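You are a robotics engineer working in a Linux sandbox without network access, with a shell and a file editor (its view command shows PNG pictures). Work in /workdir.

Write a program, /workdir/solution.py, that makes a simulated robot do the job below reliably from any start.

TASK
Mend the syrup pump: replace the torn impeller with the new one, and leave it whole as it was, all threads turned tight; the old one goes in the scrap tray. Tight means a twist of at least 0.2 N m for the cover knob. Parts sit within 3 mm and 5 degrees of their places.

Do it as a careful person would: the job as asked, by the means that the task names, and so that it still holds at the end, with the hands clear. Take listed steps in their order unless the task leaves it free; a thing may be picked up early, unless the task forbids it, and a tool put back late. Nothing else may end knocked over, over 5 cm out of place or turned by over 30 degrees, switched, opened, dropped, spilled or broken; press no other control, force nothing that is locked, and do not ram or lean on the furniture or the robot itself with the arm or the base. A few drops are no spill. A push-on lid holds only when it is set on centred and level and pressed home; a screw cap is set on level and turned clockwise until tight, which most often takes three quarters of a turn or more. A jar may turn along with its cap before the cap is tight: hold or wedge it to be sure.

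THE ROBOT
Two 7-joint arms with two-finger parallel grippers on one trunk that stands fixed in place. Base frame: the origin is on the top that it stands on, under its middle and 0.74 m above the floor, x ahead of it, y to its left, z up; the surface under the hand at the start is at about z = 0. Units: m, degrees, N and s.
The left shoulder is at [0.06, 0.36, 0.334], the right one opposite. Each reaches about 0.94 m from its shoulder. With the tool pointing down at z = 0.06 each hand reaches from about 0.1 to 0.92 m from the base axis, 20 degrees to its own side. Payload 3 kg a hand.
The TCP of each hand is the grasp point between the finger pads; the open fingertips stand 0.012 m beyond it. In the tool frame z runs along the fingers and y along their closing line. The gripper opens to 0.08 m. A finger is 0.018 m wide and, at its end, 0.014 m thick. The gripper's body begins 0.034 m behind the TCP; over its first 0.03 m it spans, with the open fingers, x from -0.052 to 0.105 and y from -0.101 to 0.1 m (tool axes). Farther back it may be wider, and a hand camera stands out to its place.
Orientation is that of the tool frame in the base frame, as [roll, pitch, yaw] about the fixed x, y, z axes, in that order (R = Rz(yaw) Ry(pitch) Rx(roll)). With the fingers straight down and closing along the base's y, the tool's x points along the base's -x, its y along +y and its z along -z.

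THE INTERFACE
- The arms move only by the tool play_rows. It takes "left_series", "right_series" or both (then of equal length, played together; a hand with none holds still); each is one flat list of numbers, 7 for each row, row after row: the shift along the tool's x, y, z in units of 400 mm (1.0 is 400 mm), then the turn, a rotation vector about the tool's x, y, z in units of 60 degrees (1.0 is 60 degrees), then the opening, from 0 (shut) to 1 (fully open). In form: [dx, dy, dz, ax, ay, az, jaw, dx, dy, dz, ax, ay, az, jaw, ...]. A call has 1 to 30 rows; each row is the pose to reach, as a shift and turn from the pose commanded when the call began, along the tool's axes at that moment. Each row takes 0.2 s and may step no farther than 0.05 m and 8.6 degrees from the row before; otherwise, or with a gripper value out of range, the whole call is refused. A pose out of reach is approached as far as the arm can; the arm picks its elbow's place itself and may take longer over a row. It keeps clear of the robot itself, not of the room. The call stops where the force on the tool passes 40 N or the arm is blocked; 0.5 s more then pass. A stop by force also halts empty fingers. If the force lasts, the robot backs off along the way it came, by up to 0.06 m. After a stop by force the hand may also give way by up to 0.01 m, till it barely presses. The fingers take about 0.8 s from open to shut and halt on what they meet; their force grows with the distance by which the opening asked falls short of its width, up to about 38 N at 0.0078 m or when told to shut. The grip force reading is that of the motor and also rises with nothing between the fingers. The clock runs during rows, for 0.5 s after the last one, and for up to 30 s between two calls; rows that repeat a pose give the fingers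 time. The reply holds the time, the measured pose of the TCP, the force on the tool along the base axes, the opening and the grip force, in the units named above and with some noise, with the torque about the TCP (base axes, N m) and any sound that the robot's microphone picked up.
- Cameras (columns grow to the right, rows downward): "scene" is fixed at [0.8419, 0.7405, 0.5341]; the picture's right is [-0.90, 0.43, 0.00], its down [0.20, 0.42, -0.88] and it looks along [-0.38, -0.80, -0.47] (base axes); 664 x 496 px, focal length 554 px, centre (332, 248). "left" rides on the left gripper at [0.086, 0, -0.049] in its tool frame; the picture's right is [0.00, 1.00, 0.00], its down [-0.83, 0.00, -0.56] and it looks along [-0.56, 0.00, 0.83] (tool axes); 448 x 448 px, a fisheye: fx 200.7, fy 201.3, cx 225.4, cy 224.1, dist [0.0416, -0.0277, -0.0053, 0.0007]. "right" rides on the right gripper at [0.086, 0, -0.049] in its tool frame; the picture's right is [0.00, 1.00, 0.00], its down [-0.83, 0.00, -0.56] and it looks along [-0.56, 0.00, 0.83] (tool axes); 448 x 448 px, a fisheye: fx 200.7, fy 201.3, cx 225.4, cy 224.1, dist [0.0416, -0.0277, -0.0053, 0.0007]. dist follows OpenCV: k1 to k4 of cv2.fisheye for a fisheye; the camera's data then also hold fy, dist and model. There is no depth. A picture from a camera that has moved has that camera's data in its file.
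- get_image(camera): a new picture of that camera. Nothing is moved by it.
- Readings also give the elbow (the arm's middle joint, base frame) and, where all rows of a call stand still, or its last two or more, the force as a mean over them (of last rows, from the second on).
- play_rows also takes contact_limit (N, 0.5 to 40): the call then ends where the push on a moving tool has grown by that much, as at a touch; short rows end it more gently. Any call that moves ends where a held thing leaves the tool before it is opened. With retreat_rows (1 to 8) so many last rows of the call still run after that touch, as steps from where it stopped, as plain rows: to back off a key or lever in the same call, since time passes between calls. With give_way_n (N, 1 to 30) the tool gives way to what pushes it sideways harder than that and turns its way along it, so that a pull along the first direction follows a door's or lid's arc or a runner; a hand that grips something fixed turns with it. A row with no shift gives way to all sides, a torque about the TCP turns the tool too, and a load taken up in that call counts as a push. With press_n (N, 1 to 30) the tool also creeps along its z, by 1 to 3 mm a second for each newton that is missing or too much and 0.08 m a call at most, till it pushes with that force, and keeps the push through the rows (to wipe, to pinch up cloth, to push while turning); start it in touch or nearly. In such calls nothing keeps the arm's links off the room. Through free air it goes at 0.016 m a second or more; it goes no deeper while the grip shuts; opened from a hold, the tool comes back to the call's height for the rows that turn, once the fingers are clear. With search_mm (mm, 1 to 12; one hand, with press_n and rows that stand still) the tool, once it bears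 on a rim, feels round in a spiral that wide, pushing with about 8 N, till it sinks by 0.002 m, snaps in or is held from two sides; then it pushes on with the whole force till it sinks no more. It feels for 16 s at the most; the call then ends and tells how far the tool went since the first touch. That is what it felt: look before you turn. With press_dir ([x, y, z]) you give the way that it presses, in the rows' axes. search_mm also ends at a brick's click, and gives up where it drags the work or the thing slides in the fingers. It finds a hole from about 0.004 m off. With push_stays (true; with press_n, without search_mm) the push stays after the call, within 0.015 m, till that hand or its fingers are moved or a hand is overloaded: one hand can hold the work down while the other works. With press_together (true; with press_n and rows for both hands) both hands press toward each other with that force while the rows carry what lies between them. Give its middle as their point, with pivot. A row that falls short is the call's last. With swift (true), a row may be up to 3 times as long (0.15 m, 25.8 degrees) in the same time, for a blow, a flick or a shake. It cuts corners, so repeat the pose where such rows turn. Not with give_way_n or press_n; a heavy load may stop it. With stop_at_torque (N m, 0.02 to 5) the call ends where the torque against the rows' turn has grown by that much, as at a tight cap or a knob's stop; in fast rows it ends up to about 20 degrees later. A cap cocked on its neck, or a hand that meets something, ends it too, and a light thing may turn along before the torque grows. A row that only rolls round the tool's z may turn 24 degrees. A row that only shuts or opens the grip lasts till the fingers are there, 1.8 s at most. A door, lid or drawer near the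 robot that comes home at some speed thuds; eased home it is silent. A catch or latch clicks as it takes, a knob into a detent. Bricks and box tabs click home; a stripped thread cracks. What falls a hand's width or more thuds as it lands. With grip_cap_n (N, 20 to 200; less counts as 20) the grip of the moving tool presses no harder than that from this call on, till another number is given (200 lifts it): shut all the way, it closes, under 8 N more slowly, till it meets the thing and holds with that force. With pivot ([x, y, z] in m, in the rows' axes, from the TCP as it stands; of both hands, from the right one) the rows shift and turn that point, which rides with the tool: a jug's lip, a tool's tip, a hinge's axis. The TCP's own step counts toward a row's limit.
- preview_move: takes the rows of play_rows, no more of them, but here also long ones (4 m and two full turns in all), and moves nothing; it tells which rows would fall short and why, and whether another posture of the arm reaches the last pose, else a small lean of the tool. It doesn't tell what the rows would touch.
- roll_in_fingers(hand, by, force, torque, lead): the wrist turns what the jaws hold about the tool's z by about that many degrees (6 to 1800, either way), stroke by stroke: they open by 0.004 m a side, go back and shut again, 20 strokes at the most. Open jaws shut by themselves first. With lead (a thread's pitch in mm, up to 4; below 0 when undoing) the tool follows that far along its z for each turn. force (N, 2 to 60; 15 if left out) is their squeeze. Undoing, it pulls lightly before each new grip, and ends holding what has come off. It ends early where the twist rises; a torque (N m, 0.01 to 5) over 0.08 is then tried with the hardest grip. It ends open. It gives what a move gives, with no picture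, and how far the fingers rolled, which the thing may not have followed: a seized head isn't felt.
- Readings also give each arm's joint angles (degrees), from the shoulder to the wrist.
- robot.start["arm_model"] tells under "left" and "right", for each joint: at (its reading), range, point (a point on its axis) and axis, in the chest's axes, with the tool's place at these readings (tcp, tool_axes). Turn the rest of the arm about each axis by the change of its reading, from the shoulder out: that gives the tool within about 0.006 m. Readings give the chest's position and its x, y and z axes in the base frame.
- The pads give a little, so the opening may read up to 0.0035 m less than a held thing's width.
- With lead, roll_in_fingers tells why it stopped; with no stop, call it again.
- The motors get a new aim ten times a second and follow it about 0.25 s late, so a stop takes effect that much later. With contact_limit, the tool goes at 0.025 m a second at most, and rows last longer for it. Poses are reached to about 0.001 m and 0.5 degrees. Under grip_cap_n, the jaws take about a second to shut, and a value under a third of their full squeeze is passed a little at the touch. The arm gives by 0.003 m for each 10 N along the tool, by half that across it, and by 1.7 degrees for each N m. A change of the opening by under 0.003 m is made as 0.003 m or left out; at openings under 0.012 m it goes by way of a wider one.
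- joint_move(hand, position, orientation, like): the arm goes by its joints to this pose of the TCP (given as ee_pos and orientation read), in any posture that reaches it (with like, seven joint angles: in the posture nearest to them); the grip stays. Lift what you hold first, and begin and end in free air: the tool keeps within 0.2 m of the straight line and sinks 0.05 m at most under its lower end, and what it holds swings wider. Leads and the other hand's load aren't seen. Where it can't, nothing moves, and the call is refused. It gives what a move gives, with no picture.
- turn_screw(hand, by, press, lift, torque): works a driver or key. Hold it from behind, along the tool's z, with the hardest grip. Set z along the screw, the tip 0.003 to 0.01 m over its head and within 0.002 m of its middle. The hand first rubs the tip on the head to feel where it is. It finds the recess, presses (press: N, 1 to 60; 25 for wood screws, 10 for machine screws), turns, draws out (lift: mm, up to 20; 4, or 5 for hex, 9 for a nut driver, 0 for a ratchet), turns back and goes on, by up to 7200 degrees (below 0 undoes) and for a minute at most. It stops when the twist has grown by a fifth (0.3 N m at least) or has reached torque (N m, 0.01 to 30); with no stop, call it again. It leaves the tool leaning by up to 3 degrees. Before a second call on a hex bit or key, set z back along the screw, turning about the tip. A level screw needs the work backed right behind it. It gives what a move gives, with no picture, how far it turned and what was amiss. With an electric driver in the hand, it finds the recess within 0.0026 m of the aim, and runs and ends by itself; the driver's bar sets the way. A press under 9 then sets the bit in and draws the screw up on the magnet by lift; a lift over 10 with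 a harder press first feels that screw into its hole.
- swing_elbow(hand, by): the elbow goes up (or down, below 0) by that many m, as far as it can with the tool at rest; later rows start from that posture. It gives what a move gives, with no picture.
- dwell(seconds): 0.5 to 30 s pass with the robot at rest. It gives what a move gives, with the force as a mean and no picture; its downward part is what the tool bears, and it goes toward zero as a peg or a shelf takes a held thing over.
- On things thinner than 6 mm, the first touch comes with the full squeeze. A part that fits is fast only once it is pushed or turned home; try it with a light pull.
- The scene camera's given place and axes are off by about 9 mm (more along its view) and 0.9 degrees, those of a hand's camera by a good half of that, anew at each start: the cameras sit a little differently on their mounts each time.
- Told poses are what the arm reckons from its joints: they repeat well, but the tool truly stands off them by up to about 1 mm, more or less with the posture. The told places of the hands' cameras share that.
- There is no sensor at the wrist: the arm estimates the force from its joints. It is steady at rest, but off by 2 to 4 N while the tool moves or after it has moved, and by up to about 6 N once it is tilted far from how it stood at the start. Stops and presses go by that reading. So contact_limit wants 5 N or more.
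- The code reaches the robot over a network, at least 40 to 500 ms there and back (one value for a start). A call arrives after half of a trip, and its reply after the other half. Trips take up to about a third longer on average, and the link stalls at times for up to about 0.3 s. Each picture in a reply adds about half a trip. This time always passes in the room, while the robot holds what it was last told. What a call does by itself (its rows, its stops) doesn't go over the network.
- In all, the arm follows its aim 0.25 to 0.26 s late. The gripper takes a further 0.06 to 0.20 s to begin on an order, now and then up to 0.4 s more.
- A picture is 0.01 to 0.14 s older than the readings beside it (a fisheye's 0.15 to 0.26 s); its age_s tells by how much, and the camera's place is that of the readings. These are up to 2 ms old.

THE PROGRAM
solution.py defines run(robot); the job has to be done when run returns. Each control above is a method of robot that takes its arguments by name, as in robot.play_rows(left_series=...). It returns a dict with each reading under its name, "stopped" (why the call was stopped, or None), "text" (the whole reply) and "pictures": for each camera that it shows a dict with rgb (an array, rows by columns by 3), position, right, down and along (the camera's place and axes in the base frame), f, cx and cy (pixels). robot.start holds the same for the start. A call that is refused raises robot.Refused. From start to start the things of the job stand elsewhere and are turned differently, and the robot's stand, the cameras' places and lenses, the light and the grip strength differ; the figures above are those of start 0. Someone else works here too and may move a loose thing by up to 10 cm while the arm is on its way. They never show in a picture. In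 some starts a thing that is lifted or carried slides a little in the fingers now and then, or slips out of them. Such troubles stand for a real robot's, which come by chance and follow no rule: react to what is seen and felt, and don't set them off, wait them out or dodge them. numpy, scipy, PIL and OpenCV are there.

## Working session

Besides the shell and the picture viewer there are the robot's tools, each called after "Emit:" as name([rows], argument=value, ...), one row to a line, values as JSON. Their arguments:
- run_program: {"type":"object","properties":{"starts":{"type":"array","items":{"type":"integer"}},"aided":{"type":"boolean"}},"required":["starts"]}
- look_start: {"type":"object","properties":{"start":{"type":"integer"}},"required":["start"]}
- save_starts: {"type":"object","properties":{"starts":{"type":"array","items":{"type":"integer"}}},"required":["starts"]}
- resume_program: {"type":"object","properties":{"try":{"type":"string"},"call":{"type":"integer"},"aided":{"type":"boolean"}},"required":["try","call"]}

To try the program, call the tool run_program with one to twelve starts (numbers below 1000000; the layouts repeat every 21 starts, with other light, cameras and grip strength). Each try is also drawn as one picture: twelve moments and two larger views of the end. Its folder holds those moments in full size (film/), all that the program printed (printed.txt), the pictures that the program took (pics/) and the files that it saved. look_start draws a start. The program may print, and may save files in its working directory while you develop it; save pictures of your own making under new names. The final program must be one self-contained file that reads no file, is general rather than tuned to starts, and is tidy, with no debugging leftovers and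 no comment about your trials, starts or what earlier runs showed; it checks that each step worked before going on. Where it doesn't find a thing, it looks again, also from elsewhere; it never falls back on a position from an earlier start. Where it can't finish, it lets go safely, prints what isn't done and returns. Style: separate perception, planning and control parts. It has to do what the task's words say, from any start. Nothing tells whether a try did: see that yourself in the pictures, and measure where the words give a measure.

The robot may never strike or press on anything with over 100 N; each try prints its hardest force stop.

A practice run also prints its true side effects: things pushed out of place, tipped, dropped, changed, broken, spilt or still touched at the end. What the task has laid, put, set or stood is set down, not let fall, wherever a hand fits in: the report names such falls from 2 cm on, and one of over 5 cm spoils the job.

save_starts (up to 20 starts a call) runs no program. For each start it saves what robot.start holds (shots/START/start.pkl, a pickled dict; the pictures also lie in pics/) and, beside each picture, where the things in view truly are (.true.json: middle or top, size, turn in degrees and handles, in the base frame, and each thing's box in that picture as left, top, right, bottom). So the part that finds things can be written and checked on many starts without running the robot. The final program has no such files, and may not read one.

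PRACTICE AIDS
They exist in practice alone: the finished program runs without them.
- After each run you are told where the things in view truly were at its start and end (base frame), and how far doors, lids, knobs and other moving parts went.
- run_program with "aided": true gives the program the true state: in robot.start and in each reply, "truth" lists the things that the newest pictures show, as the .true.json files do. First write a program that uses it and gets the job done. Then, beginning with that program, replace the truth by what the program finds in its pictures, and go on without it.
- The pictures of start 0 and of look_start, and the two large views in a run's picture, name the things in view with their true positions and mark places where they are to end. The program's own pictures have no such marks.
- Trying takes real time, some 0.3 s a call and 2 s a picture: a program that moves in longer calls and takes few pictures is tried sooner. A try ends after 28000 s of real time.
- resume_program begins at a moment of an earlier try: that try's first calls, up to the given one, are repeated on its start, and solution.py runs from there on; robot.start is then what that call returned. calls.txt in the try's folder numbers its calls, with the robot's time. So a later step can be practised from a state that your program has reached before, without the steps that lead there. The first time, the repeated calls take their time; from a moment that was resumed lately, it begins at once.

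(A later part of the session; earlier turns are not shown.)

View /workdir/runs/029_start4214/film.png

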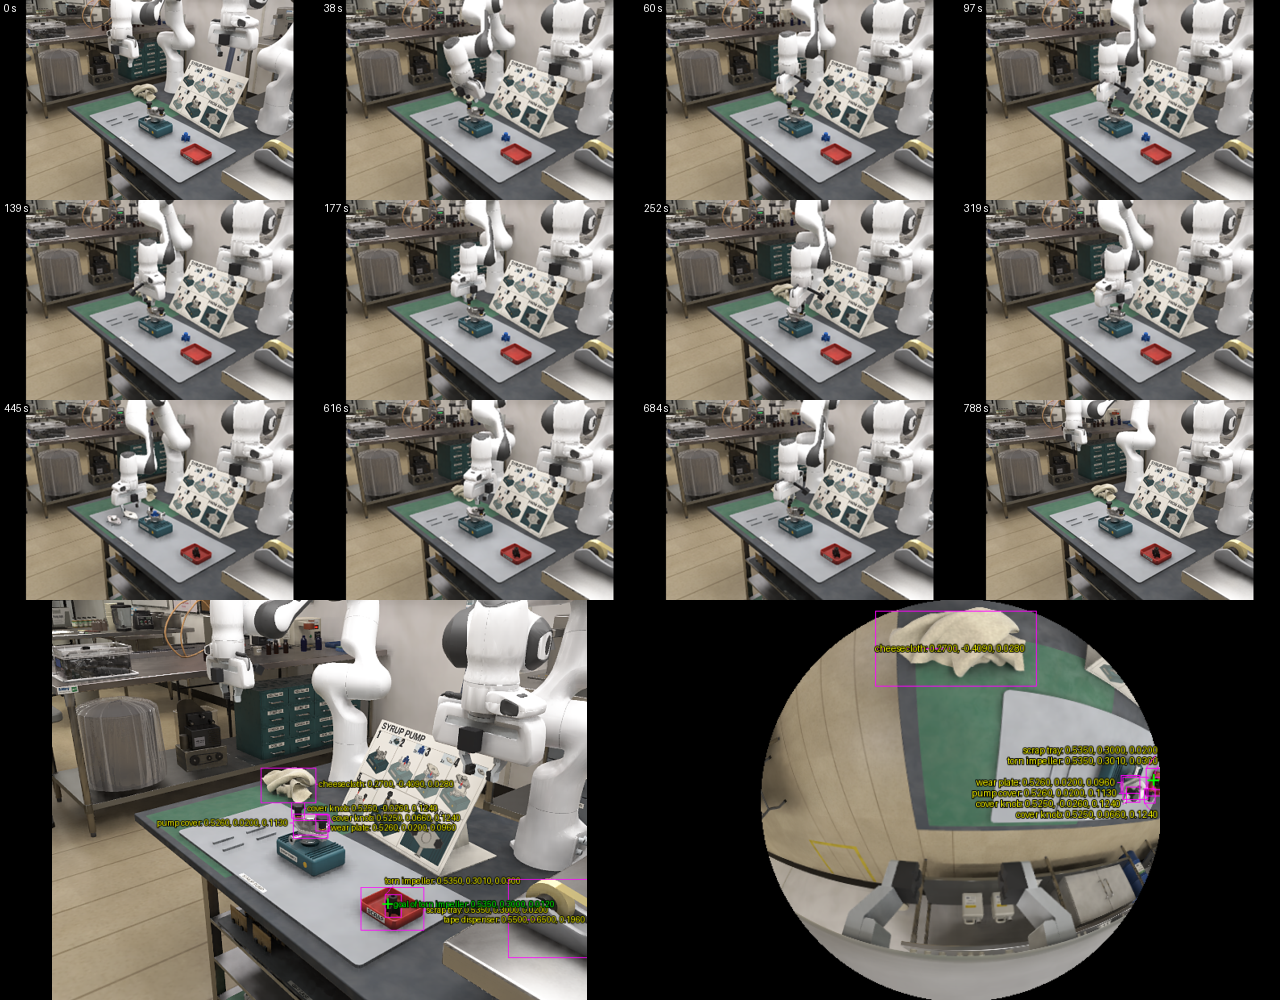

